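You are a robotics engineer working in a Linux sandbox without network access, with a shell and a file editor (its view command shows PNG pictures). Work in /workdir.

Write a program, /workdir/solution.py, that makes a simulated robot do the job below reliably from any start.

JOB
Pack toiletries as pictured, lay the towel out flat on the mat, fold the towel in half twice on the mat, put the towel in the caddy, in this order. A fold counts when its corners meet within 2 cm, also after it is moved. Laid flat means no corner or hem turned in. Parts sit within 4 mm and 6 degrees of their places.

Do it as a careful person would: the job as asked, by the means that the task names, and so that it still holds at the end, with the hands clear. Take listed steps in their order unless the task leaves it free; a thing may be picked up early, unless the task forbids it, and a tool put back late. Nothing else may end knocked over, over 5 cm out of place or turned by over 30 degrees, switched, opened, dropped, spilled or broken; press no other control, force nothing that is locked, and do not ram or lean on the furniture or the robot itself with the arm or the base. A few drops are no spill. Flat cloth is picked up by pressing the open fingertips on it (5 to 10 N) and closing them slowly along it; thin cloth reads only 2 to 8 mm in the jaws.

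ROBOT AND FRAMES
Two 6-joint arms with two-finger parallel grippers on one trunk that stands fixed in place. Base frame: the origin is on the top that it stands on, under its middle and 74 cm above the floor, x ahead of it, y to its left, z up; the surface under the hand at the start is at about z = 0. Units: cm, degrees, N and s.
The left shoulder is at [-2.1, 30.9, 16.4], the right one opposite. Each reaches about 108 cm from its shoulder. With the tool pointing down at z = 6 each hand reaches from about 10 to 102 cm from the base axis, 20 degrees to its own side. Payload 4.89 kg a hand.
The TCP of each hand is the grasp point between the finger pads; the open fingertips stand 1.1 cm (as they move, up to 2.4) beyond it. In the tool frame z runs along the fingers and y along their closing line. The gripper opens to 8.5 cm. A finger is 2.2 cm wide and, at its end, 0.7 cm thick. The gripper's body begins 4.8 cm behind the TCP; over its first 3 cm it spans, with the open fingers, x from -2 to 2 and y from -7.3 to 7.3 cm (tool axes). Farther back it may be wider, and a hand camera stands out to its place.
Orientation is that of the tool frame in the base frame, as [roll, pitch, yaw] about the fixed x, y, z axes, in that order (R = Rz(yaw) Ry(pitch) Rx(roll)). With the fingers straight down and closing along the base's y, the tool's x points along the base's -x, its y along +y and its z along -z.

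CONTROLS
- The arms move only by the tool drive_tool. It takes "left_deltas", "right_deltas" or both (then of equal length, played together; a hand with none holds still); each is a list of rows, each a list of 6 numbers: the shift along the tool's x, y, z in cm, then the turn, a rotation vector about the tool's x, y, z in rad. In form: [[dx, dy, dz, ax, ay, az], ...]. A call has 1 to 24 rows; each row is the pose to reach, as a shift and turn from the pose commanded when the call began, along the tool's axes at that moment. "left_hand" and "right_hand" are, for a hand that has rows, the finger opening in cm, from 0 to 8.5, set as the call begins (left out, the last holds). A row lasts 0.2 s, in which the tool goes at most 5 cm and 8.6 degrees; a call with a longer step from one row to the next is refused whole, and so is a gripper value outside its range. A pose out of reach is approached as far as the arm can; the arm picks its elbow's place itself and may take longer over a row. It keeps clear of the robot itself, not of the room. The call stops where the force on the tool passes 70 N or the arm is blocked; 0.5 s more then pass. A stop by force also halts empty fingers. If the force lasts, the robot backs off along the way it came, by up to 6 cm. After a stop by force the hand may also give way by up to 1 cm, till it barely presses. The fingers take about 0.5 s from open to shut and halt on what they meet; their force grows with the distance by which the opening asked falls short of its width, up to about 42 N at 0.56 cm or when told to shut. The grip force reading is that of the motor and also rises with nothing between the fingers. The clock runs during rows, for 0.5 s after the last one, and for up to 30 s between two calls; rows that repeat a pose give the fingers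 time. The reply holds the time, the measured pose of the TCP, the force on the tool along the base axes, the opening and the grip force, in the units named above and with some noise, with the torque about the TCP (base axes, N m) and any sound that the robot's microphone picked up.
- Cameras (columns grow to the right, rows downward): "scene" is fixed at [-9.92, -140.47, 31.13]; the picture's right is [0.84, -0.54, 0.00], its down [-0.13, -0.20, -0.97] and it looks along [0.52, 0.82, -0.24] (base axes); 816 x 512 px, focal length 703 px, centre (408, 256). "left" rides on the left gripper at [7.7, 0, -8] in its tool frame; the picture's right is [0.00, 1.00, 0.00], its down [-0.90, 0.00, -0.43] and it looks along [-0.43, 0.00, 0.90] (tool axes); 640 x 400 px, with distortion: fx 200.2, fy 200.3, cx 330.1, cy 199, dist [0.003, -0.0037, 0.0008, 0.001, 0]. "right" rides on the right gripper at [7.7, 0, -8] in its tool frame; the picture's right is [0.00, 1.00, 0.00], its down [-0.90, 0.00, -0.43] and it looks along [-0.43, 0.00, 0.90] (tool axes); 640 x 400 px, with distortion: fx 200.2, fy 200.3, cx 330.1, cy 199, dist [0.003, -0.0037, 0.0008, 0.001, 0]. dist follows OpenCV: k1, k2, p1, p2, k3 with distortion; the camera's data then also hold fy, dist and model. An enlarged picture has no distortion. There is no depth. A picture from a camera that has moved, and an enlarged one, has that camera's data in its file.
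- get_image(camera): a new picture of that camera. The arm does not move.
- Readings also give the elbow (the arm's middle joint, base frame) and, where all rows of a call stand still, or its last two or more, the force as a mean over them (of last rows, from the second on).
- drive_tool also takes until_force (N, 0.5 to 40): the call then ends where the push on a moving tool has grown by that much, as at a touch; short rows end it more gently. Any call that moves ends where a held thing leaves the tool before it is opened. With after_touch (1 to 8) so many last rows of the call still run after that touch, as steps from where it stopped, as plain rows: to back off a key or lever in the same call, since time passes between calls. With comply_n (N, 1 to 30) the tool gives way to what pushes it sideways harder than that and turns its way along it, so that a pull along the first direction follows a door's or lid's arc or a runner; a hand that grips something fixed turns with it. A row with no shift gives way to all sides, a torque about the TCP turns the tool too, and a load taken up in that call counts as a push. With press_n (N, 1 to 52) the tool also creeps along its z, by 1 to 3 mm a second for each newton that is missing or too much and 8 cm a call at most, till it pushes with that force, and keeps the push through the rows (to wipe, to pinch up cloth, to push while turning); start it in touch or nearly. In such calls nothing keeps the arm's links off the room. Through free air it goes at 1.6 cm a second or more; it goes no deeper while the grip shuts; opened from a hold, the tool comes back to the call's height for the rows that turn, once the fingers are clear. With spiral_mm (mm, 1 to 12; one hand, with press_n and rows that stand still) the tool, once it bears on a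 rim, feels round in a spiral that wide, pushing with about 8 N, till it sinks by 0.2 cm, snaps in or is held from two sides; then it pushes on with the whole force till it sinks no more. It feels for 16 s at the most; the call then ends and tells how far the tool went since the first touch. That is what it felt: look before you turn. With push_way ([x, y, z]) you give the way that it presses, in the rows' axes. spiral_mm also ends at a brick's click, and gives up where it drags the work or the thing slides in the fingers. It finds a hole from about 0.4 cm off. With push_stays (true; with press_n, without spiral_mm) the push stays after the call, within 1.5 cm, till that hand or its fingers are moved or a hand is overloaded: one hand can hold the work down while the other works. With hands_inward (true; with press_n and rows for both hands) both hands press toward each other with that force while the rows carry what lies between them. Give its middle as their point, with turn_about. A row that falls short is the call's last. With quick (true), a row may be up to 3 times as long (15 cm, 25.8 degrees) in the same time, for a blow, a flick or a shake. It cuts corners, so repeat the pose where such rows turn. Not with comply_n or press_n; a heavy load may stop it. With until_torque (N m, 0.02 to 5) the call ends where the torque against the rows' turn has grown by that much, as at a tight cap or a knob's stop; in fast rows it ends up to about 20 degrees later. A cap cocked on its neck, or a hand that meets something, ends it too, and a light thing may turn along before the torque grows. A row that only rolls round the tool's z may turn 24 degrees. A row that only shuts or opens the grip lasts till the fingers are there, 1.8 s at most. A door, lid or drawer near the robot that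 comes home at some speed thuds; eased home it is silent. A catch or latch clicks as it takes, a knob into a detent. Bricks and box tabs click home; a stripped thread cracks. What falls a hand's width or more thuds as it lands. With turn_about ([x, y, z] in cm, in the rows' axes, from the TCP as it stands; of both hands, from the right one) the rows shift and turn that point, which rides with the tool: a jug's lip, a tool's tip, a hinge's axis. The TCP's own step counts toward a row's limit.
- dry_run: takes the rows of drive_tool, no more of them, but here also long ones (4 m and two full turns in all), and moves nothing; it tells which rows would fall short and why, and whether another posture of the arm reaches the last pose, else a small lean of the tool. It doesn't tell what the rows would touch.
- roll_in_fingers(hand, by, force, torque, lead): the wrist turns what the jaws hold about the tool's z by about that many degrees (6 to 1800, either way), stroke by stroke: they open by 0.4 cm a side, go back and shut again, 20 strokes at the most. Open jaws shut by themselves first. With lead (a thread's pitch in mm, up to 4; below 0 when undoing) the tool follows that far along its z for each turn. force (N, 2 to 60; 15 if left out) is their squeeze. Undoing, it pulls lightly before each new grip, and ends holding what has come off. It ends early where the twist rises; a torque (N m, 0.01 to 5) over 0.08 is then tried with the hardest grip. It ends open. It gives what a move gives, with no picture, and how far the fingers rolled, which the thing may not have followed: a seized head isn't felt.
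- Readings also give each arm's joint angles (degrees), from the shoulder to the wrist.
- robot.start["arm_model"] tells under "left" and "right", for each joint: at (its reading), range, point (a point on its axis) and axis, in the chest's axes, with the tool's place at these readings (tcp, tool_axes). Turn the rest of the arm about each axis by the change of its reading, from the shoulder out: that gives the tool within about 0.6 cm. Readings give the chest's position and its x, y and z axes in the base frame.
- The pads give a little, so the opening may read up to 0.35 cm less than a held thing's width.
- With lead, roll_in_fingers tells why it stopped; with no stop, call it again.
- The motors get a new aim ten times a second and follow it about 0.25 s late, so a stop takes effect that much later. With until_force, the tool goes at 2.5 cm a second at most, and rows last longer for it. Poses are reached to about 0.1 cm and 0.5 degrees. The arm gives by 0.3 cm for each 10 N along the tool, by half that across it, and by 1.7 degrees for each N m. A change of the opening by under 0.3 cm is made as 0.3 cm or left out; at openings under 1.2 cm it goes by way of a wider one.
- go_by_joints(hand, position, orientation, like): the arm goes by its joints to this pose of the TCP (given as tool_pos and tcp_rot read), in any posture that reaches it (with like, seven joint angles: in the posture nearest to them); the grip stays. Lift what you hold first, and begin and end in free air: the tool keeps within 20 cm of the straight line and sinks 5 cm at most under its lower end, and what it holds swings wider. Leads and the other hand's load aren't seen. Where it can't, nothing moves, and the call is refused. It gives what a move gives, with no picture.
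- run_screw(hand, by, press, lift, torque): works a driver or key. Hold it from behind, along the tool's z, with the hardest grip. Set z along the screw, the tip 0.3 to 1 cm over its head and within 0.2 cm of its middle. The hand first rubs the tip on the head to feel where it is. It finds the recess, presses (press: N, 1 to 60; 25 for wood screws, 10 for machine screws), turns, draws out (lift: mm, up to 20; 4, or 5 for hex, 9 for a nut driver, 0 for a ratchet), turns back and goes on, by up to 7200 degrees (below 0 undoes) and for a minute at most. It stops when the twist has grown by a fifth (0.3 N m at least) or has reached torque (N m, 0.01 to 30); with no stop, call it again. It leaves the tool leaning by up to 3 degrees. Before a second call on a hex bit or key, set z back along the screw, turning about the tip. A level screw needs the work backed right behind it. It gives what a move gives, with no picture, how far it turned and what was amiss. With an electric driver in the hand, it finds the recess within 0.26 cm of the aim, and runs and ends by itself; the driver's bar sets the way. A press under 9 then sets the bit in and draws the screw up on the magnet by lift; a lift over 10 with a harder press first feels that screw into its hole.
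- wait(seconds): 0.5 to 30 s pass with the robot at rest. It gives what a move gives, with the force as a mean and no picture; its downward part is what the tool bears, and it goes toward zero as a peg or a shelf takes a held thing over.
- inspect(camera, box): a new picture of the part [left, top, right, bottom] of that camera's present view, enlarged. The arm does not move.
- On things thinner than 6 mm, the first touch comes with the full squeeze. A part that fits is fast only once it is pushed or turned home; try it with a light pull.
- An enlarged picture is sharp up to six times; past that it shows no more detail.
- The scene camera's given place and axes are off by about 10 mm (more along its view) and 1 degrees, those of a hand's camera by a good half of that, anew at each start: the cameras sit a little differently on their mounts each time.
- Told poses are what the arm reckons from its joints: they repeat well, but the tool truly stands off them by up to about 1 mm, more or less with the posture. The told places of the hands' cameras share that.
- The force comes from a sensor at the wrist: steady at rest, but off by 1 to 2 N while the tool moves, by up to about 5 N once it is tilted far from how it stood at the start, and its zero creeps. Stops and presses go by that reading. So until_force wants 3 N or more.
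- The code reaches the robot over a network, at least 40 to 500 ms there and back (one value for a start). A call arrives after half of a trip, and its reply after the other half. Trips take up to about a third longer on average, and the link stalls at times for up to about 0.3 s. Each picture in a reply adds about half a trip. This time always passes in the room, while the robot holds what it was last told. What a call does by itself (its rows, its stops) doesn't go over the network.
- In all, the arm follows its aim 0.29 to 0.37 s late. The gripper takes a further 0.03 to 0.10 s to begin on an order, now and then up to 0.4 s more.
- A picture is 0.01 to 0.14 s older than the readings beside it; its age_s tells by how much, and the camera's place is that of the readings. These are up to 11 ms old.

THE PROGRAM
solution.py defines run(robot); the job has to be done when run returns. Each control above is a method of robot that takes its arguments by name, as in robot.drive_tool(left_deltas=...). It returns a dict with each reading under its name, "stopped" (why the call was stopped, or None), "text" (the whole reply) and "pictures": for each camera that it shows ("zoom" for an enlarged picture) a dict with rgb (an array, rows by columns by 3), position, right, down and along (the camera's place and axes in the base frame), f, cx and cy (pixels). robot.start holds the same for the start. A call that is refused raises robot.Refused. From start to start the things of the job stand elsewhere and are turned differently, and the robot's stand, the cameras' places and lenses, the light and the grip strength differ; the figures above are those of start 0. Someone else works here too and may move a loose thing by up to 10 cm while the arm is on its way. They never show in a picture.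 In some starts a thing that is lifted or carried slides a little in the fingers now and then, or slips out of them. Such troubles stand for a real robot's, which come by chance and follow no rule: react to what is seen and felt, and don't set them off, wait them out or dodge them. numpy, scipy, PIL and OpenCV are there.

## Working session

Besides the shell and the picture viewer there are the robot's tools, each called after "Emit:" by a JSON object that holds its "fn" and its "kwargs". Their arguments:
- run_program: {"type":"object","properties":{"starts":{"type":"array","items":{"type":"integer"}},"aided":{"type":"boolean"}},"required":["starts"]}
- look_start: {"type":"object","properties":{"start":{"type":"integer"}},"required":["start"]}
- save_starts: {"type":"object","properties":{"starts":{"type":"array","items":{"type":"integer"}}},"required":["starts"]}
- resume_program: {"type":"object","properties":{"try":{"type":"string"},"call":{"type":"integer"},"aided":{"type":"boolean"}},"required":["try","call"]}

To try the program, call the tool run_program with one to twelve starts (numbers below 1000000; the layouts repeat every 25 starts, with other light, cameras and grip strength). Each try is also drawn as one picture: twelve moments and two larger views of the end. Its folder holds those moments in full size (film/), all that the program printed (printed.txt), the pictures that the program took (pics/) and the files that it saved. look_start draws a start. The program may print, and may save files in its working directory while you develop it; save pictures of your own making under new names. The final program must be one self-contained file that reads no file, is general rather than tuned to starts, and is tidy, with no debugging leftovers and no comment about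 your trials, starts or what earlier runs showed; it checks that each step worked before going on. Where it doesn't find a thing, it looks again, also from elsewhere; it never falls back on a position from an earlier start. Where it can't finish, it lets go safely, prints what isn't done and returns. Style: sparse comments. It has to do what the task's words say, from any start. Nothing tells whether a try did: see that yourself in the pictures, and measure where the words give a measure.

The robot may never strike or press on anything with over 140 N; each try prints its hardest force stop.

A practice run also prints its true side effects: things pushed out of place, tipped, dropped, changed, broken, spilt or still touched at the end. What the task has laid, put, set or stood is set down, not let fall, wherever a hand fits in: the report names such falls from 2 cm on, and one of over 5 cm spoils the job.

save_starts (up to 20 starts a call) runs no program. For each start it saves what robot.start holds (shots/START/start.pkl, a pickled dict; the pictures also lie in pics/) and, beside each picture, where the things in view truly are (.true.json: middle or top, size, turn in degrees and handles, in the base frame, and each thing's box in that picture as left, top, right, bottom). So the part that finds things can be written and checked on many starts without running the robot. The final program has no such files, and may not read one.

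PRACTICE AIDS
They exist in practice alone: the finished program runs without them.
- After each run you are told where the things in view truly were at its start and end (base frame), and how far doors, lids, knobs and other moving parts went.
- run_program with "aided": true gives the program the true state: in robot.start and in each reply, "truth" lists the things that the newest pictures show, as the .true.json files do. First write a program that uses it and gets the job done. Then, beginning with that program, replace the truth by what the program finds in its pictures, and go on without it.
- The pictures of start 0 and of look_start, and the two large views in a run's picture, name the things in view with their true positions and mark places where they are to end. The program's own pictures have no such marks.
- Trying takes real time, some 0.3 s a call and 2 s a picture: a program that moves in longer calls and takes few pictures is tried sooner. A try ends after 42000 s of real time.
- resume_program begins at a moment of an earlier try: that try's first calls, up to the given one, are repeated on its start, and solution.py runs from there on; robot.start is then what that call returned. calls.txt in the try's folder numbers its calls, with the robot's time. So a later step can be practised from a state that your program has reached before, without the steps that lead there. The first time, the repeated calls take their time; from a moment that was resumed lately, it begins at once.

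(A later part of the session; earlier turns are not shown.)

```bash
cd /workdir && cat src/d_towel.py | head -400
```

```text
# ---------------------------------------------------------------- the towel

CORNERS = np.array([(-1, 1), (-1, -1), (1, -1), (1, 1)])


class Towel:
    """The towel as one picture shows it. Places are (x, y) in a frame that lies on the table."""

    def __init__(self, view, base, level=0.5):
        self.view, self.base, self.level = view, base, level
        self.area = self.patch()
        self.stripes = self.area & view.mask(TEAL)
        expect(self.area.any())

    def patch(self):
        """The teal stripes and the white between them, which is brighter and warmer than the mat."""
        view = self.view
        teal = view.mask(TEAL) & view.silhouette([block(56, 90, 0, 0)], frame(30.5, self.base[1, 3] + 8))
        away = cv2.distanceTransform(1 - teal, cv2.DIST_L2, 3)
        whiteness = cv2.GaussianBlur(view.log @ np.float32([2, 1, -2]), (0, 0), 0.8)
        plain = view.neutral & (view.hand == 0) & (away > 3)
        expect((plain & (away < 12)).sum() > 100)
        bright = np.percentile(whiteness[plain & (away < 12)], 85)
        dark = np.percentile(whiteness[plain & (away < 70)], 25)
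        white = view.neutral & (whiteness > bright - np.clip(0.55 * (bright - dark), 0.3, 0.7))
        blend = (away < 5) & (abs(wrap(view.hue - TEAL.hue)) < TEAL.spread) & (view.saturation > 0.28)
        mask = cv2.morphologyEx(teal | (white | blend) & (view.hand == 0), cv2.MORPH_CLOSE, np.ones((7, 7)))
        count, labels = cv2.connectedComponents(opened(mask, 15))
        shares = np.bincount(labels[teal > 0], minlength=count)
        core = ((labels > 0) & (shares[labels] > 0.1 * teal.sum())).astype(np.uint8)
        return opened(mask & cv2.dilate(core, np.ones((15, 15))), 3)

    def centred(self):
        """The same in the towel's own frame, without white things that lie next to it."""
        pixels = np.argwhere(opened(self.stripes, 7))[:, ::-1]
        expect(len(pixels) > 100)
        (x, y), sides, yaw = cv2.minAreaRect(self.view.ground(pixels, 0)[:, :2].astype(np.float32))
        self.base = nearest_turn(frame(x, y, 0, yaw + 90 * np.argmin(sides)), heading(self.base))
        self.area &= self.view.silhouette([block(min(sides) + 2.5, max(sides) + 10, 0, 0)], self.base)
        self.level = (0.5, 1.0, 1.8)[self.folds]
        corners = self.corners
        self.base = self.base @ frame(*corners.mean(0), 0, bearing(CORNERS[:, 1] @ corners) - 90)
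        return self

    def is_cut_off(self):
        return self.area.sum() > self.area[1:-1, 1:-1].sum()

    def outline(self, level=None):
        contours, _ = cv2.findContours(self.area, cv2.RETR_EXTERNAL, cv2.CHAIN_APPROX_NONE)
        return apply(inv(self.base), self.view.ground(np.vstack(contours)[:, 0], level or self.level))[:, :2]

    def corner(self, ahead, left):
        points = self.outline()
        return points[np.argmax(points @ (ahead, left))]

    @property
    def corners(self):
        return np.array([self.corner(*signs) for signs in CORNERS])

    @property
    def ends(self):
        return norm(self.corners[[0, 1]] - self.corners[[3, 2]], axis=1)

    @property
    def edges(self):
        return norm(self.corners[[0, 3]] - self.corners[[1, 2]], axis=1)

    @property
    def folds(self):
        return 0 if self.ends.max() > 20 else 1 if self.edges.max() > 35 else 2

    def width(self, left):
        """During the first fold: from a near corner to the crease, just inside the towel's end."""
        inward = (self.corner(-1, left) - self.outline(1.2)) * (-1, left)
        return inward[abs(inward[:, 1] - 4) < 2, 0].max(initial=0)

    def crease(self, left):
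        """Folded once: how far ahead the crease runs near one end."""
        x, y = self.outline().T
        return np.median(x[(x > 3) & (abs(y - 17.5 * left) < 2)])

    def shortfall(self):
        """During the second fold: by how much the upper half will end short, told by its first stripe."""
        across, along = np.arange(2, 5), np.arange(27, 10, -0.05)
        grid = np.stack(np.meshgrid(across, along, [2.8]), -1)[:, :, 0] + (*self.corner(-1, -1), 0)
        cloth, teal = (self.view.sample(mask, apply(self.base, grid)).sum(1) > 1 for mask in (self.area, self.stripes))
        crease, stripe = along[np.argmax(cloth)], along[1 + np.argmax(teal[:-1] > teal[1:])]
        return 1.32 * (stripe - 17.8) - 0.65 * (crease - 21.8)

    def from_above(self, image):
        """The image around the towel, a millimetre to the pixel; rows run along y."""
        grid = np.meshgrid(np.arange(-20, 20, 0.1), np.arange(-28, 28, 0.1), [self.level], indexing="ij")
        return self.view.sample(image, apply(self.base, np.stack(grid, -1)[:, :, 0]))

    def bare_end(self):
        """Folded twice: how much of the lower half's white end shows beyond the upper half's teal one."""
        white, teal = (self.from_above(mask)[160:240].argmax(1) for mask in (self.area, self.stripes))
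        return np.percentile(teal - white, 90) / 10

    def is_smooth(self):
        """The stripes' edges run straight across, unless a hem is turned in."""
        inner = cv2.erode(self.from_above(self.area), np.ones((31, 31))) > 0
        stripes = self.from_above(self.view.log[..., 1] - self.view.log[..., 0])
        across, along = np.abs(np.gradient(cv2.GaussianBlur(stripes, (0, 0), 1.5)))
        edges = inner & (np.hypot(across, along) > 0.04)
        note("jog", 100 * (edges & (across > along)).sum() / (1 + edges.sum()))
        return (edges & (across > along)).sum() < 0.02 * edges.sum()


def arc(start, end, height):
    """Points along a half ellipse."""
    angles = np.linspace(0, np.pi, 21)[1:, None]
    return start + np.subtract(end, start) * (1 - np.cos(angles)) / 2 + np.sin(angles) * (0, 0, height)


def lower_tip(base, x, z, lean, opening=1.5):
    """A hand that leans out along a frame's x, its lower fingertip at this place in the frame."""
    return base @ frame(x, 0, z, 0, lean) @ tool(-opening / 2, 0, tip_reach(opening), 90)


class Folder:
    """Lays the towel on the mat, folds it twice and puts it in the caddy.

    Points are those of the fingertips, in the frame that the towel had at the last overview.
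    """

    LEANING_REACH = 9.0

    def __init__(self, rig, packer):
        self.rig, self.packer = rig, packer
        self.mat = self.towel = self.near = self.far = None

    def run(self):
        self.find_mat()
        for turn in range(14):
            try:
                if self.advance(self.overview(), turn):
                    return
            except Setback:
                note("SETBACK", where())
                self.let_go()
        raise Unfinished("the towel would not lie as it should")

    def advance(self, towel, turn):
        """Takes the step that the towel's state calls for; tells whether it is in the caddy."""
        ends, edges = towel.ends, towel.edges
        note("sides", ends, edges, inv(self.mat) @ towel.base)
        if towel.folds == 0:
            note("STAGE flat")
            if self.slide_to(3, 1.8, 3):
                pass
            elif ends.min() > 26.3 and edges.min() > 42.3 and towel.is_smooth():
                self.fold_once()
            else:
                self.smooth()
        elif towel.folds == 1:
            note("STAGE once")
            if self.slide_to(-1.5, 4.5, 10):
                pass
            elif not towel.is_smooth():
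                self.turn_hem_out(towel.corners, 3 * (turn % 2))
            elif ends.max() < 15 and edges.max() < 46.3:
                self.fold_twice()
            else:
                raise Unfinished("the corners of the first fold don't meet")
        else:
            note("STAGE twice", towel.bare_end())
            if towel.bare_end() > 2.5:
                self.turn_end_out(towel.corner(-1, -1))
            elif ends.max() < 17 and edges.max() < 25:
                return self.stow()
            else:
                raise Unfinished("the corners of the second fold don't meet")
        return False

    # finding

    def find_mat(self):
        """Finds the mat with the right hand's camera and calibrates the left hand's camera on it."""
        left, right = self.rig.left, self.rig.right
        for y in (min(self.packer.caddy[1, 3] + 55, 5), -30, 0, -55):
            right.travel(tool(40, y, 32), 22, opening=8.5)
            views = [right.look()]
            for rough, sighting in views[0].candidates(MAT):
                pose = fit([sighting], nearest_turn(rough @ frame(yaw=90), 0), ON_LEVEL)
                if sighting.agreement(pose) > 0.8 and sighting.misfit(pose) < 2:
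                    self.mat = pose
            if self.mat is not None:
                break
        else:
            raise Unfinished("the mat was not found")
        y = self.mat[1, 3]
        note("mat", self.mat)
        self.park(right)
        for pose in (tool(42, y + 20, 16, -90), tool(41, y + 4, 26), tool(42, y + 2, 22, 70)):
            left.travel(pose, 26)
            views.append(left.look())
        found, gap = calibrate(left, views, {MAT: self.mat})
        note("left calibrated", gap, found[MAT], spot(left.mount), turn_between(np.eye(4), left.mount))
        self.near, self.far = (left, right) if y > 2 else (right, left)

    def park(self, arm):
        y = self.mat[1, 3]
        arm.travel(tool(36, max(y + 50, 45), 32) if arm.side > 0 else tool(40, min(y - 45, -45), 28), 26)

    def overview(self):
        self.park(self.far)
        middle = self.mat @ frame(0, 4)
        for _ in range(3):
            self.near.travel(tool(np.clip(middle[0, 3] + 3, 33, 45), middle[1, 3], 28), 22, opening=8.5)
            self.towel = Towel(self.near.look(spot(middle)), self.mat).centred()
            if not self.towel.is_cut_off():
                break
            middle = self.towel.base
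        return self.towel

    def look(self, arm):
        return Towel(arm.look(), self.towel.base, self.towel.level)

    def look_closely(self, arm, signs):
        """A corner's place as seen from where the hand is; it must lie where the overview showed it."""
        corner = self.look(arm).corner(*signs)
        note("closely", corner, corner - self.towel.corner(*signs))
        expect(norm(corner - self.towel.corner(*signs)) < 1.5)
        return corner

    # moving

    def tips(self, arm, point, turn, opening):
        """With a turn of 90 the jaws close along x and the camera is on the outer side."""
        return arm.within_reach(self.towel.base @ tool(*point, -turn * arm.side)) @ frame(z=-tip_reach(opening))

    def approach(self, points, turn, opening):
        for arm in (self.near, self.far):
            if arm in points:
                arm.travel(self.tips(arm, points[arm], turn, opening), 22, opening=opening)

    def move(self, ways, turn, opening, step=4.0):
        """Moves the fingertips of each hand through its points, all hands together."""
        poses = {arm: [self.tips(arm, point, turn, opening) for point in way] for arm, way in ways.items()}
        paths = {arm: arm.path(*way, way[-1], step=step) for arm, way in poses.items()}
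        expect(self.rig.drive(paths, opening=opening or None))

    def touch(self, places, level, turn, opening):
        self.move({arm: [(*place, level + 4), (*place, level + 1.2)] for arm, place in places.items()}, turn, opening, 3)
        for arm in places:
            arm.move(shifted(arm.pose, z=-3), step=0.4, until_force=3.5)

    def lift(self, arms, by):
        return self.rig.drive({arm: arm.path(*[shifted(arm.pose, z=by)] * 2) for arm in arms})

    @property
    def bite(self):
        """The opening from which a pinch takes all layers."""
        return 6 if self.towel.folds else 4.8

    def pinch(self, places, turn):
        """Presses the open fingertips on the cloth and closes them along it."""
        self.touch(places, self.towel.level, turn, self.bite)
        self.rig.drive({arm: [arm.pose] * 2 for arm in places}, opening=0, press_n=7)
        self.lift(places, 0.6)
        if not self.has_all_layers(places):
            self.give_back(places)

    def has_all_layers(self, arms):
        return all(arm.opening > (0.29, 0.63)[self.towel.folds] for arm in arms)

    def give_back(self, arms):
        """Spreads out again what the fingers have bunched up."""
        for share in (0, 0.4, 0.7, 1):
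            self.rig.drive({arm: [arm.pose] * 4 for arm in arms}, opening=share * self.bite, press_n=7)
        raise Setback

    def let_go(self):
        arms = (self.near, self.far)
        self.rig.drive({arm: [arm.pose] for arm in arms}, opening=4.8)
        self.lift(arms, 4)

    # laying out

    def slide_to(self, ahead, slack, skew):
        """Unless the towel lies about there on the mat, both hands draw it there."""
        goal = self.mat @ frame(ahead, 0.5)
        if apart(goal, self.towel.base) < slack and abs(heading(goal) - heading(self.towel.base)) < skew:
            return False
        left = 13 if self.towel.folds else 7
        self.draw({self.rig.left: (0, left), self.rig.right: (0, left - 26.5)}, goal, 90)
        return True

    def draw(self, places, goal, turn):
        """Slides the towel to the goal under fingertips that press on it."""
        shift = goal @ inv(self.towel.base)
        self.approach({arm: (*place, 7) for arm, place in places.items()}, turn, 7.5)
        self.touch(places, self.towel.level, turn, 7.5)
        self.rig.drive({arm: arm.path(*[shift @ arm.pose] * 2, step=1.2) for arm in places}, press_n=5)
        self.lift(places, 5)

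    def smooth(self):
        """Strokes from the middle out past the corners, just above the cloth."""
        arms = (self.near, self.far)
        self.approach({arm: (0, 11 * arm.side, 6) for arm in arms}, 0, 1.5)
        for ahead in (-1, 1):
            stroke = np.array([(3, 11, 4), (3, 11, 0.9), (14, 22, 0.9), (14, 22, 4)])
            self.move({arm: stroke * (ahead * arm.side, arm.side, 1) for arm in arms}, 0, 1.5, 1.5)

    # folding

    def fold_once(self):
        """Both hands bring the far corners onto the near ones, a little to the right of them:
        the second fold shifts the inner layers back."""
        towel, arms = self.towel, (self.near, self.far)
        self.approach({arm: (*towel.corner(1, arm.side) - (6, 7 * arm.side), 5) for arm in arms}, 90, self.bite)
        grips = {arm: self.look_closely(arm, (1, arm.side)) - (2.75, 2.4 * arm.side) for arm in arms}
        self.pinch(grips, 90)
        along_ends = unit(CORNERS[:, 0] @ towel.corners)
        holds = {self.rig.left: 6.1 * along_ends - (0, 2.83), self.rig.right: 7.05 * along_ends + (0, 1.76)}

        def aim(arm, hand):
            held = self.look(arm)
            corner, width = held.corner(-1, arm.side), held.width(arm.side)
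            note("WIDTH", arm.name[0], hand - corner, width)
            goal = corner + holds[arm]
            return corner, goal + (0.6 * (hand[0] - 2 * (width - 13.5) - goal[0]), 0)

        ends = {arm: towel.corner(-1, arm.side) + holds[arm] + (2, 0) for arm in arms}
        corners = self.bring_over(grips, ends, aim, 90, (0.8, 3.1, 6))
        self.let_go()
        self.turn_hem_out([corners[self.rig.left], corners[self.rig.right]])

    def fold_twice(self):
        """One hand brings the left end onto the right one."""
        towel, arm = self.towel, self.near
        self.approach({arm: (*towel.corner(-1, 1) + (7, -4.2), 6)}, 0, self.bite)
        grip = (towel.crease(1) - 6.7, self.look_closely(arm, (-0.4, 1))[1] - 4.2)
        self.pinch({arm: grip}, 0)
        ahead = towel.crease(-1) - 7 - towel.corner(-1, -1)[0]

        def aim(arm, hand):
            held = self.look(arm)
            corner = held.corner(-1, -1)
            note("WIDTH", hand - corner, held.shortfall())
            return corner, corner + (ahead, np.clip(hand[1] - corner[1] - 0.85 * held.shortfall(), 8, 12.5))

        corners = self.bring_over({arm: grip}, {arm: towel.corner(-1, -1) + (ahead, 12.4)}, aim, 0, (1.2, 5.1, 9))
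        self.let_go()
        self.turn_end_out(corners[arm])

    def bring_over(self, grips, ends, aim, turn, heights):
        """Swings the held edge over and swings again till the crease lies right.

        aim tells, for a hand at a place, the corner that it goes to and where the hand should be.
        """
        low, high, bow = heights
        ways = {arm: arc((*grips[arm], low), (*end, high), bow) for arm, end in ends.items()}
        self.move(ways, turn, 0)
        if not self.has_all_layers(ways):
            self.move({arm: [*way[::-1], (*grips[arm], low)] for arm, way in ways.items()}, turn, 0)
            self.give_back(ways)
        for _ in range(5):
            aims = {arm: aim(arm, way[-1, :2]) for arm, way in ways.items()}
            shifts = {arm: np.append(aims[arm][1] - way[-1, :2], 0) for arm, way in ways.items()}
            error = max(map(norm, shifts.values()))
            if error > 5:
                break
            back = 7 if error > 0.35 else 1
            self.move({arm: [*way[:-back - 1:-1], *way[-back:] + shifts[arm]] for arm, way in ways.items()}, turn, 0)
            ways = {arm: way + shifts[arm] for arm, way in ways.items()}
            if back == 1:
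                break
        return {arm: corner for arm, (corner, _) in aims.items()}

    def turn_hem_out(self, corners, inset=0):
        """A hem that was pinched from above falls back on the fold; the fingers catch its edge and lift it over."""
        stroke = [(11.3, 7), (11.3, 2.3), (10.3, 1.5), (6.8, 1.5), (5.5, 2.4), (4, 2.9), (0.5, 2.9), (0.5, 6)]
        starts = {self.rig.left: corners[0] - (0, 7.7 + inset), self.rig.right: corners[1] + (0, 6.5 + inset)}
        self.rake({arm: [(x + ahead, y, z) for ahead, z in stroke] for arm, (x, y) in starts.items()}, 0, 8)

    def turn_end_out(self, corner):
        stroke = [(17, 8), (15.5, 3), (9, 2.8), (6.5, 3.8), (3, 4), (3, 8)]
        self.rake({self.near: [(*corner + (6.5, left), z) for left, z in stroke]}, 90, 5.5)

    def rake(self, ways, turn, opening):
        if any(arm.pose[2, 3] > 16 for arm in ways):
            self.approach({arm: way[0] for arm, way in ways.items()}, turn, opening)
        self.move({arm: way[:1] for arm, way in ways.items()}, turn, opening)
        self.move(ways, turn, opening, 0.9)

    # stowing

    def stow(self):
        """Hanging would shift the layers, so the right hand leads the towel into the bay by its crease."""
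        arm, place = self.rig.right, self.towel.base
        self.park(self.rig.left)
        for _ in range(8):
            arm.travel(arm.within_reach(place @ tool(0, 1, 19, 90)), opening=7.5)
            view = arm.look()
            if apart(place, self.bay) < 15:
                self.packer.follow_caddy(view)
            self.towel = Towel(view, place).centred()
            if self.towel.folds < 2:
```

```bash
cd /workdir && sed -n 400,470p src/d_towel.py; cat src/e_run.py; cat src/z_dev.py
```

```text
            if self.towel.folds < 2:
                raise Unfinished("the towel has come unfolded")
            place = self.towel.base
            distance, skew = apart(place, self.bay), norm(turn_between(place, self.bay))
            note("STAGE stow", inv(self.bay) @ place, self.towel.corners, REL("seen", place))
            if distance < 1.3 and skew < 8:
                note("STAGE stowed")
                return True
            if distance < 9 and skew < 45:
                place = self.bay
                self.draw({arm: (0, 0)}, place, 90)
            elif place[1, 3] > self.LEANING_REACH:
                place = frame(34, self.LEANING_REACH - 1.5, 0, 5)
                self.draw({arm: (0, 0)}, place, 90)
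            else:
                if self.take_crease():
                    place = self.lead_in()
                arm.stay(2, opening=4)
                arm.move(arm.pose @ frame(z=-6), step=1)
        raise Unfinished("the towel would not go into the caddy")

    @property
    def bay(self):
        return self.packer.caddy @ frame(-4.7, 0, 0, -90)

    def take_crease(self):
        """Gets one finger under the round crease and shuts the other on it; tells whether four layers are held."""
        arm, outline = self.rig.right, self.towel.outline()
        crease = self.towel.base @ frame(0, outline[abs(outline[:, 0]) < 1.5, 1].max(), 0, 90)
        arm.travel(lower_tip(crease, 3, 3, 45, 6), 9, opening=6)
        arm.move(lower_tip(crease, 1, 0.65, 45, 6), lower_tip(crease, -1.6, 0.65, 45, 6), step=0.4)
        for opening, *place in ((4, -1.6, 0.8, 45), (2.5, -1.8, 1, 38), (0, -2.2, 1.3, 25)):
            arm.move(lower_tip(crease, *place, max(opening, 1.5)), opening=opening)
        arm.move(lower_tip(crease, -2.5, 3, 25), step=0.4)
        note(REL(f"pinched {arm.opening}", self.towel.base))
        return arm.opening > 0.7

    def lead_in(self):
        """The towel's open end stays down like a sledge: it is swung round, drawn over the rim and swung square.
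        Returns about where the towel lies in the end."""
        arm, sledge = self.rig.right, self.towel.base @ frame(0, -4.5, 0, 90)
        for share, lean in ((0.35, 25), (1, 0)):
            goal = self.packer.caddy @ frame(-7.8, yaw=6)
            way = spot(goal) - spot(sledge)
            swing = [frame(*spot(sledge), yaw) for yaw in np.linspace(heading(sledge), bearing(way), 3)]
            sledge = shifted(swing[-1], *share * way)
            if not self.lead([*swing, sledge], lean):
                break
            note(REL(f"led {share}", sledge @ frame(yaw=-90)))
            if share < 1:
                self.packer.follow_caddy(arm.look())
                note("caddy", self.packer.caddy)
        else:
            self.lead([sledge, goal], 0)
        crease = frame(*apply(arm.pose, (0, 0, tip_reach(1)))[:2], 0, heading(arm.pose) - 90)
        arm.move(arm.within_reach(lower_tip(crease, 2.7, 3.8, 10)), step=1)
        return crease @ frame(-5, yaw=-90)

    def lead(self, stops, lean):
        """Takes the sledge through these poses while the hand comes upright from its lean."""
        arm = self.rig.right
        way = [pose for a, b in zip(stops, stops[1:]) for pose in line(a, b, 1.4)]
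        return arm.move(*(arm.within_reach(lower_tip(pose, 12, 8.5, max(0, lean - 2 * row)))
                          for row, pose in enumerate(way)), step=1.7)


# ---------------------------------------------------------------- the job

def withdraw(arm):
    """Sets down what the hand may still hold and takes the hand clear."""
    if arm.is_holding():
        arm.put_down()
    arm.rise(max(1, 28 - arm.pose[2, 3]), step=2)


def run(robot):
    rig = Rig(robot)
    packer = Packer(rig.right)
    to_do = "packing the toiletries; laying out, folding and stowing the towel"
    try:
        rig.drive({arm: arm.path(tool(*arm.pose[:2, 3], 38)) for arm in (rig.left, rig.right)})
        rig.left.travel(tool(36, 55, 40))
        packer.run()
        note("STAGE packed")
        to_do = "laying out, folding and stowing the towel"
        Folder(rig, packer).run()
        to_do = "packing the toiletries"
        packer.check()
    except (Unfinished, robot.Refused) as reason:
        note("UNFINISHED", reason)
        print(f"Not done: {to_do} ({reason}).")
    for arm in (rig.right, rig.left):
        withdraw(arm)


# ================================================================ dev harness
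import pickle, sys, traceback
np.set_printoptions(precision=2, suppress=True, linewidth=250)
_log = open('log.txt', 'w')
def _fmt(a):
    if isinstance(a, np.ndarray) and a.shape == (4, 4): return f'{np.r_[spot(a), heading(a)]}'
    if isinstance(a, (float, np.floating)): return f'{a:.2f}'
    return str(a).replace('\n', '')
def note(*a): print('  #', *map(_fmt, a), file=_log, flush=True)
def where(): return [f'{f.name}:{f.line[:50]}' for f in traceback.extract_tb(sys.exc_info()[2]) if f.name != 'expect'][-1]
_WATCH = ('caddy', 'soap dish', 'pink soap', 'soap dish lid', 'travel shampoo', 'shampoo cap', 'towel', 'white toiletry tray', 'caddy leaflet', 'mosquito trap', 'emergency lantern', 'charging chart')
class _Spy:
    def __init__(s, robot): s._r = robot; s.start = robot.start; s.Refused = robot.Refused; s.n = 0; s.T = {}; s.truth = robot.start.get('truth'); s.all = {}
    def __getattr__(s, name):
        f = getattr(s._r, name)
        def call(**kw):
            rep = f(**kw); s.n += 1; s.last = rep
            who = [fr.name for fr in traceback.extract_stack()[:-1] if fr.name not in ('drive', 'move', 'stay', 'travel', '_look', 'look', '<listcomp>', '<dictcomp>')][-1]
            if name == 'drive_tool':
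                for h in ('left', 'right'):
                    if h + '_deltas' in kw:
                        o = {k: round(v, 1) for k, v in kw.items() if isinstance(v, (int, float))}
                        snd = [l for l in rep['text'].split('\n') if not l.startswith(('left_', 'right_', 'time_s', 'chest', 'stopped in', 'left joints', 'right joints', 'truth', 'head pan', 'stops so far'))]
                        print(f"{s.n} {who} {h[0]} t={rep['time_s']} p={rep[h+'_tool_pos']} r={rep[h+'_tcp_rot']} F={rep[h+'_contact_force']} o={rep[h+'_opening']} g={rep[h+'_grip_force']} {o or ''} {'STOP ' + rep['stopped'].replace('the force on the tool changed by as much as was asked; the', 'touch' + ' ' * 200)[11:150].strip() if rep['stopped'] else ''} {snd or ''}", file=_log, flush=True)
            if rep.get('truth'):
                s.truth = rep['truth']
                for t in s.truth:
                    if t['name'] in _WATCH and 'centre' in t:
                        s.all[t['name']] = t
                        v = np.r_[t['centre'], t['yaw'] / 10, t['tilt'] / 10] if 'yaw' in t else np.r_[np.ravel(t['own_corners']), t['top_z']] / 3
                        if t['name'] not in s.T or abs(v - s.T[t['name']]).max() > .05:
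                            s.T[t['name']] = v
                            print('      =', t['name'], *((t['centre'], t['yaw'], t['tilt']) if 'yaw' in t else (t['own_corners'], t['top_z'], t['lies_open'])), file=_log, flush=True)
            s.who = who
            return rep
        return call
_plain_look = Arm.look
def _look(self, *a, **k):
    v = _plain_look(self, *a, **k); s = self.rig.robot
    name = f'w{s.n:03d}_{s.who}_{self.name[0]}'
    print(name, file=_log, flush=True)
    pickle.dump(dict(pic=s.last['pictures']['zoom'], truth=list(s.all.values()), mount=self.mount, st={k: x for k, x in self.rig.readings.items() if k not in ('pictures', 'truth')}), open(name + '.pkl', 'wb'))
    return v
Arm.look = _look
_plain_run = run
def run(robot):
    global SPY
    SPY = _Spy(robot)
    try: (globals().get('dev_run') or _plain_run)(SPY)
    except Exception:
        print(traceback.format_exc(), file=_log, flush=True); raise
def REL(tag, F):
    if 'towel' not in SPY.all: return ''
    c = np.array(SPY.all['towel']['own_corners']); e = apply(inv(F), c)
    print('  # REL', tag, ''.join('(%.1f %.1f)' % tuple(v) for v in (e - e[1])[[0, 2, 3], :2]), '=%.1f' % max(norm((a - b)[:2]) for a in c for b in c), 'c1', e[1].round(1), 'z0', c[0, 2], 'top', SPY.all['towel']['top_z'], file=_log, flush=True); return ''
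_fails = [0]
def FAIL(): _fails[0] -= 1; return _fails[0] >= 0
```

```bash
cd /workdir && cat src/c_pack.py
```

```text
# ---------------------------------------------------------------- packing

def upper_frame(part, pose):
    """A frame in the part's middle, z along its most upright axis and y across a width that the
    jaws can take, and the part's size along that frame's axes."""
    up = np.argmax(abs(pose[2, :3]))
    across = next(axis for axis in (1, 0, 2) if axis != up and part.size[axis] < 7.5)
    y, z = pose[:3, across], pose[:3, up] * np.sign(pose[2, up])
    middle = pose @ frame(z=part.size[2] / 2)
    middle[:3, :3] = np.transpose([np.cross(y, z), y, z])
    return nearest_turn(middle, -45), part.size[[3 - up - across, across, up]]


def is_hollow(view, part, pose):
    """Tells an open side, with its shaded inner walls, from a plain top."""
    middle, size = upper_frame(part, pose)
    steps = np.linspace(-1, 1, 24) * (0.32 if part is CAP else 0.43)
    grid = np.stack(np.meshgrid(steps, steps, [0.5]), -1)[:, :, 0] * size
    shade = view.sample(view.log[..., 1], apply(middle, grid))
    note("hollow", part.name, 100 * np.percentile(abs(shade - cv2.GaussianBlur(shade, (0, 0), 2)), 60))
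    return np.percentile(abs(shade - cv2.GaussianBlur(shade, (0, 0), 2)), 60) > 0.025


def by_label(views, pose):
    """The bottle's pose, turned so that its label is on its -y side."""
    side, view = max(((apply(inv(pose), spot(view.camera))[1], view) for view in views), key=lambda s: abs(s[0]))
    face = [(x, 1.4 * np.sign(side), z) for x in (-1, 0, 1) for z in (3.2, 4, 4.8)]
    labelled = view.sample(view.mask(PURPLE), apply(pose, face)).mean() < 0.5
    return pose if labelled == (side < 0) else pose @ frame(yaw=180)


def posture(part, sightings, rough):
    """The pose that explains the sightings best: upright, else leaning or lying."""
    def misfit(pose):
        return np.mean([s.misfit(pose) + 3 * max(0, 0.9 - s.agreement(pose)) for s in sightings])

    upright = min((fit(sightings, rough @ frame(z=0.4, yaw=yaw), UPRIGHT) for yaw in (0, 90)), key=misfit)
    note("upright", part.name, upright, misfit(upright))
    if misfit(upright) < 0.8:
        return upright
    guesses = [rough @ frame(0, 0, 2, yaw, *lean) @ frame(z=-part.size[2] / 2)
               for yaw in (0, 90, 180, 270) for lean in ((0, 0), (35, 0), (0, 35), (90, 0), (0, 90))]
    other = min((fit(sightings, guess, ANYHOW) for guess in guesses), key=misfit)
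    note("other", other, tilt(other), misfit(other))
    if misfit(other) > 0.75 * misfit(upright) or abs(wrap(tilt(other), 180)) < {BOTTLE: 15, CAP: 45}.get(part, 4):
        return upright
    if part is CAP:
        half = frame(z=part.size[2] / 2)
        return frame(*spot(other @ half), bearing(other[:, 2]), 90) @ inv(half)
    return other


class Packer:
    """Puts the five parts into the caddy with one hand, in the leaflet's order."""

    LOOK_HEIGHT = 14.5
    CARRY_HEIGHT = 4.6

    def __init__(self, arm):
        self.arm = arm
        self.caddy = None
        self.poses = {}
        self.handled = set()

    def run(self):
        self.find_caddy()
        for part in PARTS:
            for _ in range(16):
                try:
                    self.pack(part)
                    break
                except Setback:
                    note("SETBACK", where())
                    self.back_off()
            else:
                raise Unfinished(f"the {part.name} would not go into its place")

    def pack(self, part):
        """A part that has slipped from the fingers may lie in its seat, just beside it or anyhow."""
        if part in self.handled and self.is_seated(part, 0.9 if part is CAP else 0.3):
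            if not part.clicks or self.press_home(part):
                return
        sightings = self.find(part)
        pose = self.poses[part]
        if part in (DISH, SOAP, LID) and apart(pose, self.seat(part)) < 4 and tilt(pose) < 30:
            self.slide(part, self.seat(part))
            raise Setback
        if tilt(pose) > 1 or self.is_cramped(part):
            self.resettle(part)
            raise Setback
        self.place(part, self.pick(part, sightings))
        expect(self.is_seated(part))

    def check(self):
        """The lid and the cap, on top of the rest, show whether all is still in place."""
        for part in (LID, CAP):
            if not self.is_seated(part):
                raise Unfinished(f"the {part.name} has left its place")

    def back_off(self):
        if self.arm.is_holding():
            self.arm.put_down()
        self.arm.rise(max(1, self.LOOK_HEIGHT - self.arm.pose[2, 3]), step=2)

    def seat(self, part):
        return self.caddy @ frame(*part.seat, -90)

    # finding

    def find_caddy(self):
        """Finds the caddy, calibrates the hand's camera on it and notes where the parts stand."""
        arm = self.arm
        for y in (-45, -80, -15) * 2:
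            arm.travel(tool(34, y, 40), 38)
            for guess, sighting in arm.look().candidates(CADDY):
                guess = fit([sighting], guess, ON_LEVEL)
                if sighting.agreement(guess) < 0.7:
                    continue
                x, y, _ = spot(guess)
                views = []
                for pose in (tool(39, y + 12, 24), tool(40, y + 10, 22, -160), tool(x + 11, y, 14.5, -90)):
                    arm.travel(pose, 22)
                    views.append(arm.look(apply(pose, (8, 0, 20))))
                    guess = fit([views[-1].sighting(CADDY, guess)], guess, ON_LEVEL)
                found, gap = calibrate(arm, views, {CADDY: guess})
                note("calibrated", gap, found[CADDY])
                if gap < 0.6:
                    self.caddy = min((found[CADDY], found[CADDY] @ frame(yaw=180)), key=lambda pose: views[0].sample(
                        views[0].log[..., 2], apply(pose, [BOTTLE.seat]))[0])
                    for view in views[:2]:
                        self.notice(view, PARTS)
                    return
                arm.mount = np.eye(4)
        raise Unfinished("the caddy was not found")

    def follow_caddy(self, view):
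        """Tells how far the caddy has moved since it was last seen."""
        before = self.caddy
        for _ in range(2):
            self.caddy = fit([view.sighting(CADDY, self.caddy)], self.caddy, ON_LEVEL)
        return norm(apply(before, DISH.seat) - apply(self.caddy, DISH.seat))

    def notice(self, view, parts):
        """Keeps the places of those parts that the picture shows standing upright."""
        for part in parts:
            for rough, sighting in view.candidates(part):
                pose = max((fit([sighting], rough @ frame(z=0.4, yaw=yaw), ON_LEVEL) for yaw in (0, 90)),
                           key=sighting.agreement)
                if sighting.agreement(pose) > 0.75 and self.may_be(part, view, pose):
                    self.poses[part] = pose

    def may_be(self, part, view, pose):
        """The dish and its lid have one colour and size; once handled, either may have turned over."""
        if part.colour is not GREEN:
            return True
        if part not in self.handled:
            return is_hollow(view, part, pose) == (part is DISH)
        twin = self.poses.get(LID if part is DISH else DISH)
        return twin is None or apart(twin, pose) > 1 or is_hollow(view, part, pose) == (part is DISH)

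    def look_down_on(self, point, aside=(0, 2)):
        x, y = np.clip(point[0] + aside[0], 31, 50), point[1] + aside[1] - CAMERA_OFFSET
        self.arm.travel(tool(x, y, self.LOOK_HEIGHT, -90))
        return self.arm.look(point)

    def whereabouts(self, part):
        """Where the part was last seen, then where its colour shows from elsewhere."""
        if part in self.poses:
            yield self.poses[part]
        y = self.caddy[1, 3]
        for lookout in (tool(38, y + 6, 26, -90), tool(40, y + 18, 28), tool(39, y, 30), tool(39, y + 38, 30),
                        tool(34, y + 14, 30, -150)):
            self.arm.travel(lookout, opening=8.5)
            view = self.arm.look(apply(lookout, (8, 0, 20)))
            self.follow_caddy(view)
            yield from (rough for rough, _ in view.candidates(part))

    def find(self, part):
        """Measures the part's pose from two sides and returns the sightings."""
        for place in self.whereabouts(part):
            above = self.look_down_on(spot(place))
            for rough, first in sorted(above.candidates(part), key=lambda found: apart(found[0], place)):
                aside = self.look_down_on(spot(rough), (-7 if rough[0, 3] > 38 else 7, 9))
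                for _, second in sorted(aside.candidates(part), key=lambda found: apart(found[0], rough))[:1]:
                    pose = posture(part, [first, second], rough)
                    if min(first.agreement(pose), second.agreement(pose)) < 0.6 or not self.may_be(part, above, pose):
                        continue
                    if part is BOTTLE:
                        pose = by_label([above, aside], pose)
                    elif abs(tilt(pose) - 90) > 40:
                        right_side_up = part is SOAP or is_hollow(above, part, pose) == (part is DISH)
                        pose = pose if right_side_up == (tilt(pose) < 90) else pose @ frame(z=part.size[2], roll=180)
                    if PARTS.index(part) < PARTS.index(BOTTLE):
                        self.notice(aside, [BOTTLE])
                    self.poses[part] = pose
                    return [first, second]
        raise Unfinished(f"the {part.name} was not found")

    def is_seated(self, part, slack=0.4):
        view = self.look_down_on(spot(self.seat(part)))
        self.follow_caddy(view)
        seat = self.seat(part)
        seen = view.sighting(part, seat)
        pose = fit([seen], seat, ON_LEVEL)
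        note("seated", part.name, spot(pose) - spot(seat), turn_between(seat, pose), seen.agreement(pose), seen.misfit(pose), self.caddy)
        if part.colour is GREEN and is_hollow(view, part, pose) != (part is DISH):
            return False
        return apart(pose, seat) < slack and seen.agreement(pose) > 0.8 and \
            (part is CAP or norm(turn_between(seat, pose)) < 5)

    # handling

    def grasp(self, part):
        pose = nearest_turn(self.poses[part], -45)
        x, y, z = spot(pose)
        tips = tool(x, y, z + part.grip_height, -90 if part is CAP else heading(pose))
        return self.arm.within_reach(tips) @ frame(z=-tip_reach(part.grip_width))

    def is_cramped(self, part):
        """The dish's low rim gives no hold to a leaning hand."""
        return part is DISH and tilt(self.grasp(part) @ DOWN) > 2 and not self.is_in_bay(self.poses[part])

    def pick(self, part, sightings):
        """Takes hold of an upright part after a last close look; returns its pose in the tool frame."""
        arm = self.arm
        rise = part.size[2] - part.grip_height + 1.5
        hover = shifted(self.grasp(part), z=rise)
        arm.travel(at_height(hover, self.LOOK_HEIGHT), opening=part.grip_width + 1.6)
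        expect(arm.move(hover, until_force=8))
        sightings = [*sightings, arm.look(spot(self.poses[part])).sighting(part, self.poses[part])]
        pose = fit(sightings, self.poses[part], UPRIGHT)
        note("close", pose, np.array([(s.misfit(pose), s.agreement(pose)) for s in sightings]))
        expect(apart(pose, self.poses[part]) < 0.5 and sightings[-1].agreement(pose) > 0.75)
        self.poses[part] = pose
        grasp = self.grasp(part)
        self.grip(part, part.grip_width, shifted(grasp, z=rise - 0.7), grasp)
        x, _, z = apply(inv(arm.pose), spot(pose))
        squared = nearest_turn(frame(*apply(arm.pose, (x, 0, z)), heading(arm.pose)),
                               heading(pose if part is BOTTLE else arm.pose))
        return inv(arm.pose) @ squared

    def grip(self, part, width, *way):
        arm = self.arm
        self.handled.add(part)
        if not arm.move(*way, until_force=6) and apart(arm.pose, way[-1]) > 0.5:
            self.make_room(part)
            raise Setback
        if not arm.stay(2, opening=width - 0.7) or abs(arm.opening - width) > 0.5:
            arm.stay(opening=min(8.5, width + 2.5))
            raise Setback

    def make_room(self, part):
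        """A finger has landed on something: slides the part away from that side by its top."""
        arm = self.arm
        arm.stay(4, press_n=6)
        moment, across = arm.reading("moment"), arm.pose[:2, 1]
        away = across * np.sign(across @ (moment[1], -moment[0]))
        note("blocked", moment, away)
        arm.rise(4, step=1)
        middle, size = upper_frame(part, self.poses[part])
        if size[2] < 5:
            self.slide(part, shifted(middle, *2.5 * away))

    def slide(self, part, goal):
        """Takes the part's middle to the goal under fingertips that press on its top."""
        arm = self.arm
        middle, size = upper_frame(part, self.poses[part])
        opening = max(0, size[0] - 4.5)
        top = nearest_turn(tool(*apply(middle, (0, 0, size[2] / 2)), heading(middle) + 90), -45)
        top = arm.within_reach(top) @ frame(z=-tip_reach(opening))
        note("slide", middle, tilt(middle), goal)
        arm.travel(at_height(top, self.LOOK_HEIGHT), opening=opening)
        expect(arm.move(shifted(top, z=2), until_force=6))
        arm.move(shifted(top, z=-2), step=0.4, until_force=4)
        way, turn = (goal - middle)[:2, 3], wrap(heading(goal) - heading(middle), 180)
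        arm.move(turned(shifted(arm.pose, *way + 0.3 * unit(way)), (0, 0, turn)), step=0.3, press_n=3)

    def carry(self, part, held, goal, height):
        """Carries the part low over the table, on the robot's side of the standing bottle."""
        arm = self.arm
        start = arm.pose @ held
        stops = [at_height(start, max(height, start[2, 3] + 1.5)), at_height(goal, height)]
        if BOTTLE in self.poses and BOTTLE not in self.handled and not self.is_in_bay(start):
            lane = self.poses[BOTTLE][0, 3] - 9.5
            stops[1:1] = [shifted(pose, x=min(0, lane - pose[0, 3])) for pose in stops]
        stops.append(at_height(goal, max(height, goal[2, 3])))
        stops[1:] = map(arm.within_reach, stops[1:])
        arrived = arm.move(*(pose @ inv(held) for pose in stops), step=1.6)
        self.poses[part] = at_height(arm.pose @ held, 0.4)
        expect(arrived)

    def is_in_bay(self, pose):
        x, y, _ = apply(inv(self.caddy), spot(pose))
        return -17 < x < 7.5 and abs(y) < 9

    def resettle(self, part):
        """Lays a leaning or lying part in the empty towel bay; from there, turns it up by a quarter."""
        arm, pose = self.arm, self.poses[part]
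        middle, size = upper_frame(part, pose)
        goal = self.caddy @ frame(0.5, 3, 0.4 + size[2] / 2, -90)
        lean, height = 0, size[2] / 2 + (2 if self.is_in_bay(middle) and tilt(middle) < 8 else self.CARRY_HEIGHT)
        if part is CAP and tilt(pose) > 135:
            middle = frame(*spot(middle), -90)
        elif tilt(middle) < 12:
            middle = frame(*spot(middle), heading(middle))
        if part is BOTTLE and middle[:3, 0] @ pose[:3, 2] < -0.7:
            goal = goal @ frame(3, yaw=150)
        elif tilt(pose) > 60 and apart(middle, goal) < 2 and norm(turn_between(middle, goal)) < 20:
            goal = self.caddy @ frame(0.5, -5, 0.4 + size[0] / 2, -90, -90)
            lean, height = 52, norm(size[::2]) / 2 + 1.5
        depth = min(size[2] / 2 - (1.3 if lean else 0.6), 2)
        grasp = middle @ DOWN @ frame(0.3 * bool(lean), 0, depth, pitch=lean)
        grasp = (grasp if lean else arm.within_reach(grasp)) @ frame(z=-tip_reach(size[1]))
        note("resettle", part.name, middle, size, lean, goal)
        arm.travel(at_height(grasp, self.LOOK_HEIGHT), opening=min(8.5, size[1] + 2))
        self.grip(part, size[1], shifted(grasp, z=3), grasp)
        self.carry(part, inv(arm.pose) @ middle, goal, height)
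        arm.put_down()
        arm.move(arm.pose @ frame(z=-5), step=1)

    def place(self, part, held):
        arm, clicks = self.arm, self.arm.rig.clicks
        above = max(self.CARRY_HEIGHT, part.seat[2] + 2.2) - part.seat[2]
        for _ in range(4):
            self.carry(part, held, self.caddy @ frame(2.7, 2, self.CARRY_HEIGHT, -90), self.CARRY_HEIGHT)
            view = arm.look()
            if self.follow_caddy(view) < 1:
                break
        goal = self.seat(part) @ inv(self.slid(view, part, held))
        note("slid", spot(self.slid(view, part, held)) - spot(held), self.caddy)
        expect(arm.move(at_height(arm.pose, goal[2, 3] + above), shifted(goal, z=above), step=1.6))
        arm.move(shifted(goal, z=-0.3), step=0.3, until_force=5)
        for way in ({}, {}, {"spiral_mm": 3}):
            expect(arm.reading("grip_force") > 8)
            arm.stay(6, press_n=12, **way)
            note("press", spot(arm.pose) - spot(goal))
            if arm.rig.clicks > clicks or arm.pose[2, 3] < goal[2, 3] + 0.3 or \
                    (arm.pose @ self.slid(arm.look(), part, held))[2, 3] < part.seat[2] + 0.25:
                break
        else:
            expect(arm.rise(2.5, step=0.5))
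            expect(arm.move(arm.within_reach(shifted(self.poses[part], z=above)) @ inv(held), step=1.6))
            raise Setback
        self.poses[part] = self.seat(part)
        arm.stay(opening=part.grip_width + 0.8)
        arm.rise(part.size[2] - part.grip_height + 2.5, step=2)
        if part.clicks and arm.rig.clicks == clicks:
            expect(self.press_home(part))

    def slid(self, view, part, held):
        """The part's pose in the tool frame, as far as it has slid down between the fingers."""
        pose = self.arm.pose @ held
        sunk = pose[2, 3] - fit([view.sighting(part, pose)], pose, SLID_DOWN)[2, 3]
        return held @ frame(z=-sunk) if sunk > 0.25 else held

    def press_home(self, part):
        """Presses on a lid or cap with the shut fingers; tells whether it has clicked or sits low enough."""
        arm, clicks = self.arm, self.arm.rig.clicks
        top = self.seat(part) @ frame(z=part.size[2] + tip_reach(0)) @ DOWN
        arm.stay(opening=0)
        arm.travel(shifted(top, z=1.8), 0)
        arm.move(shifted(top, z=-0.5), step=0.3, until_force=5)
        note("top", spot(arm.pose) - spot(top))
        on_top = abs(arm.pose[2, 3] - top[2, 3] - 0.2) < 0.5
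        for force in (20, 35, 52, 52):
            if on_top and arm.rig.clicks == clicks:
                arm.stay(4, press_n=force)
                note("push", spot(arm.pose) - spot(top))
        home = on_top and (arm.rig.clicks > clicks or arm.pose[2, 3] < top[2, 3] + 0.15)
        arm.rise(4, step=2)
        return home
```

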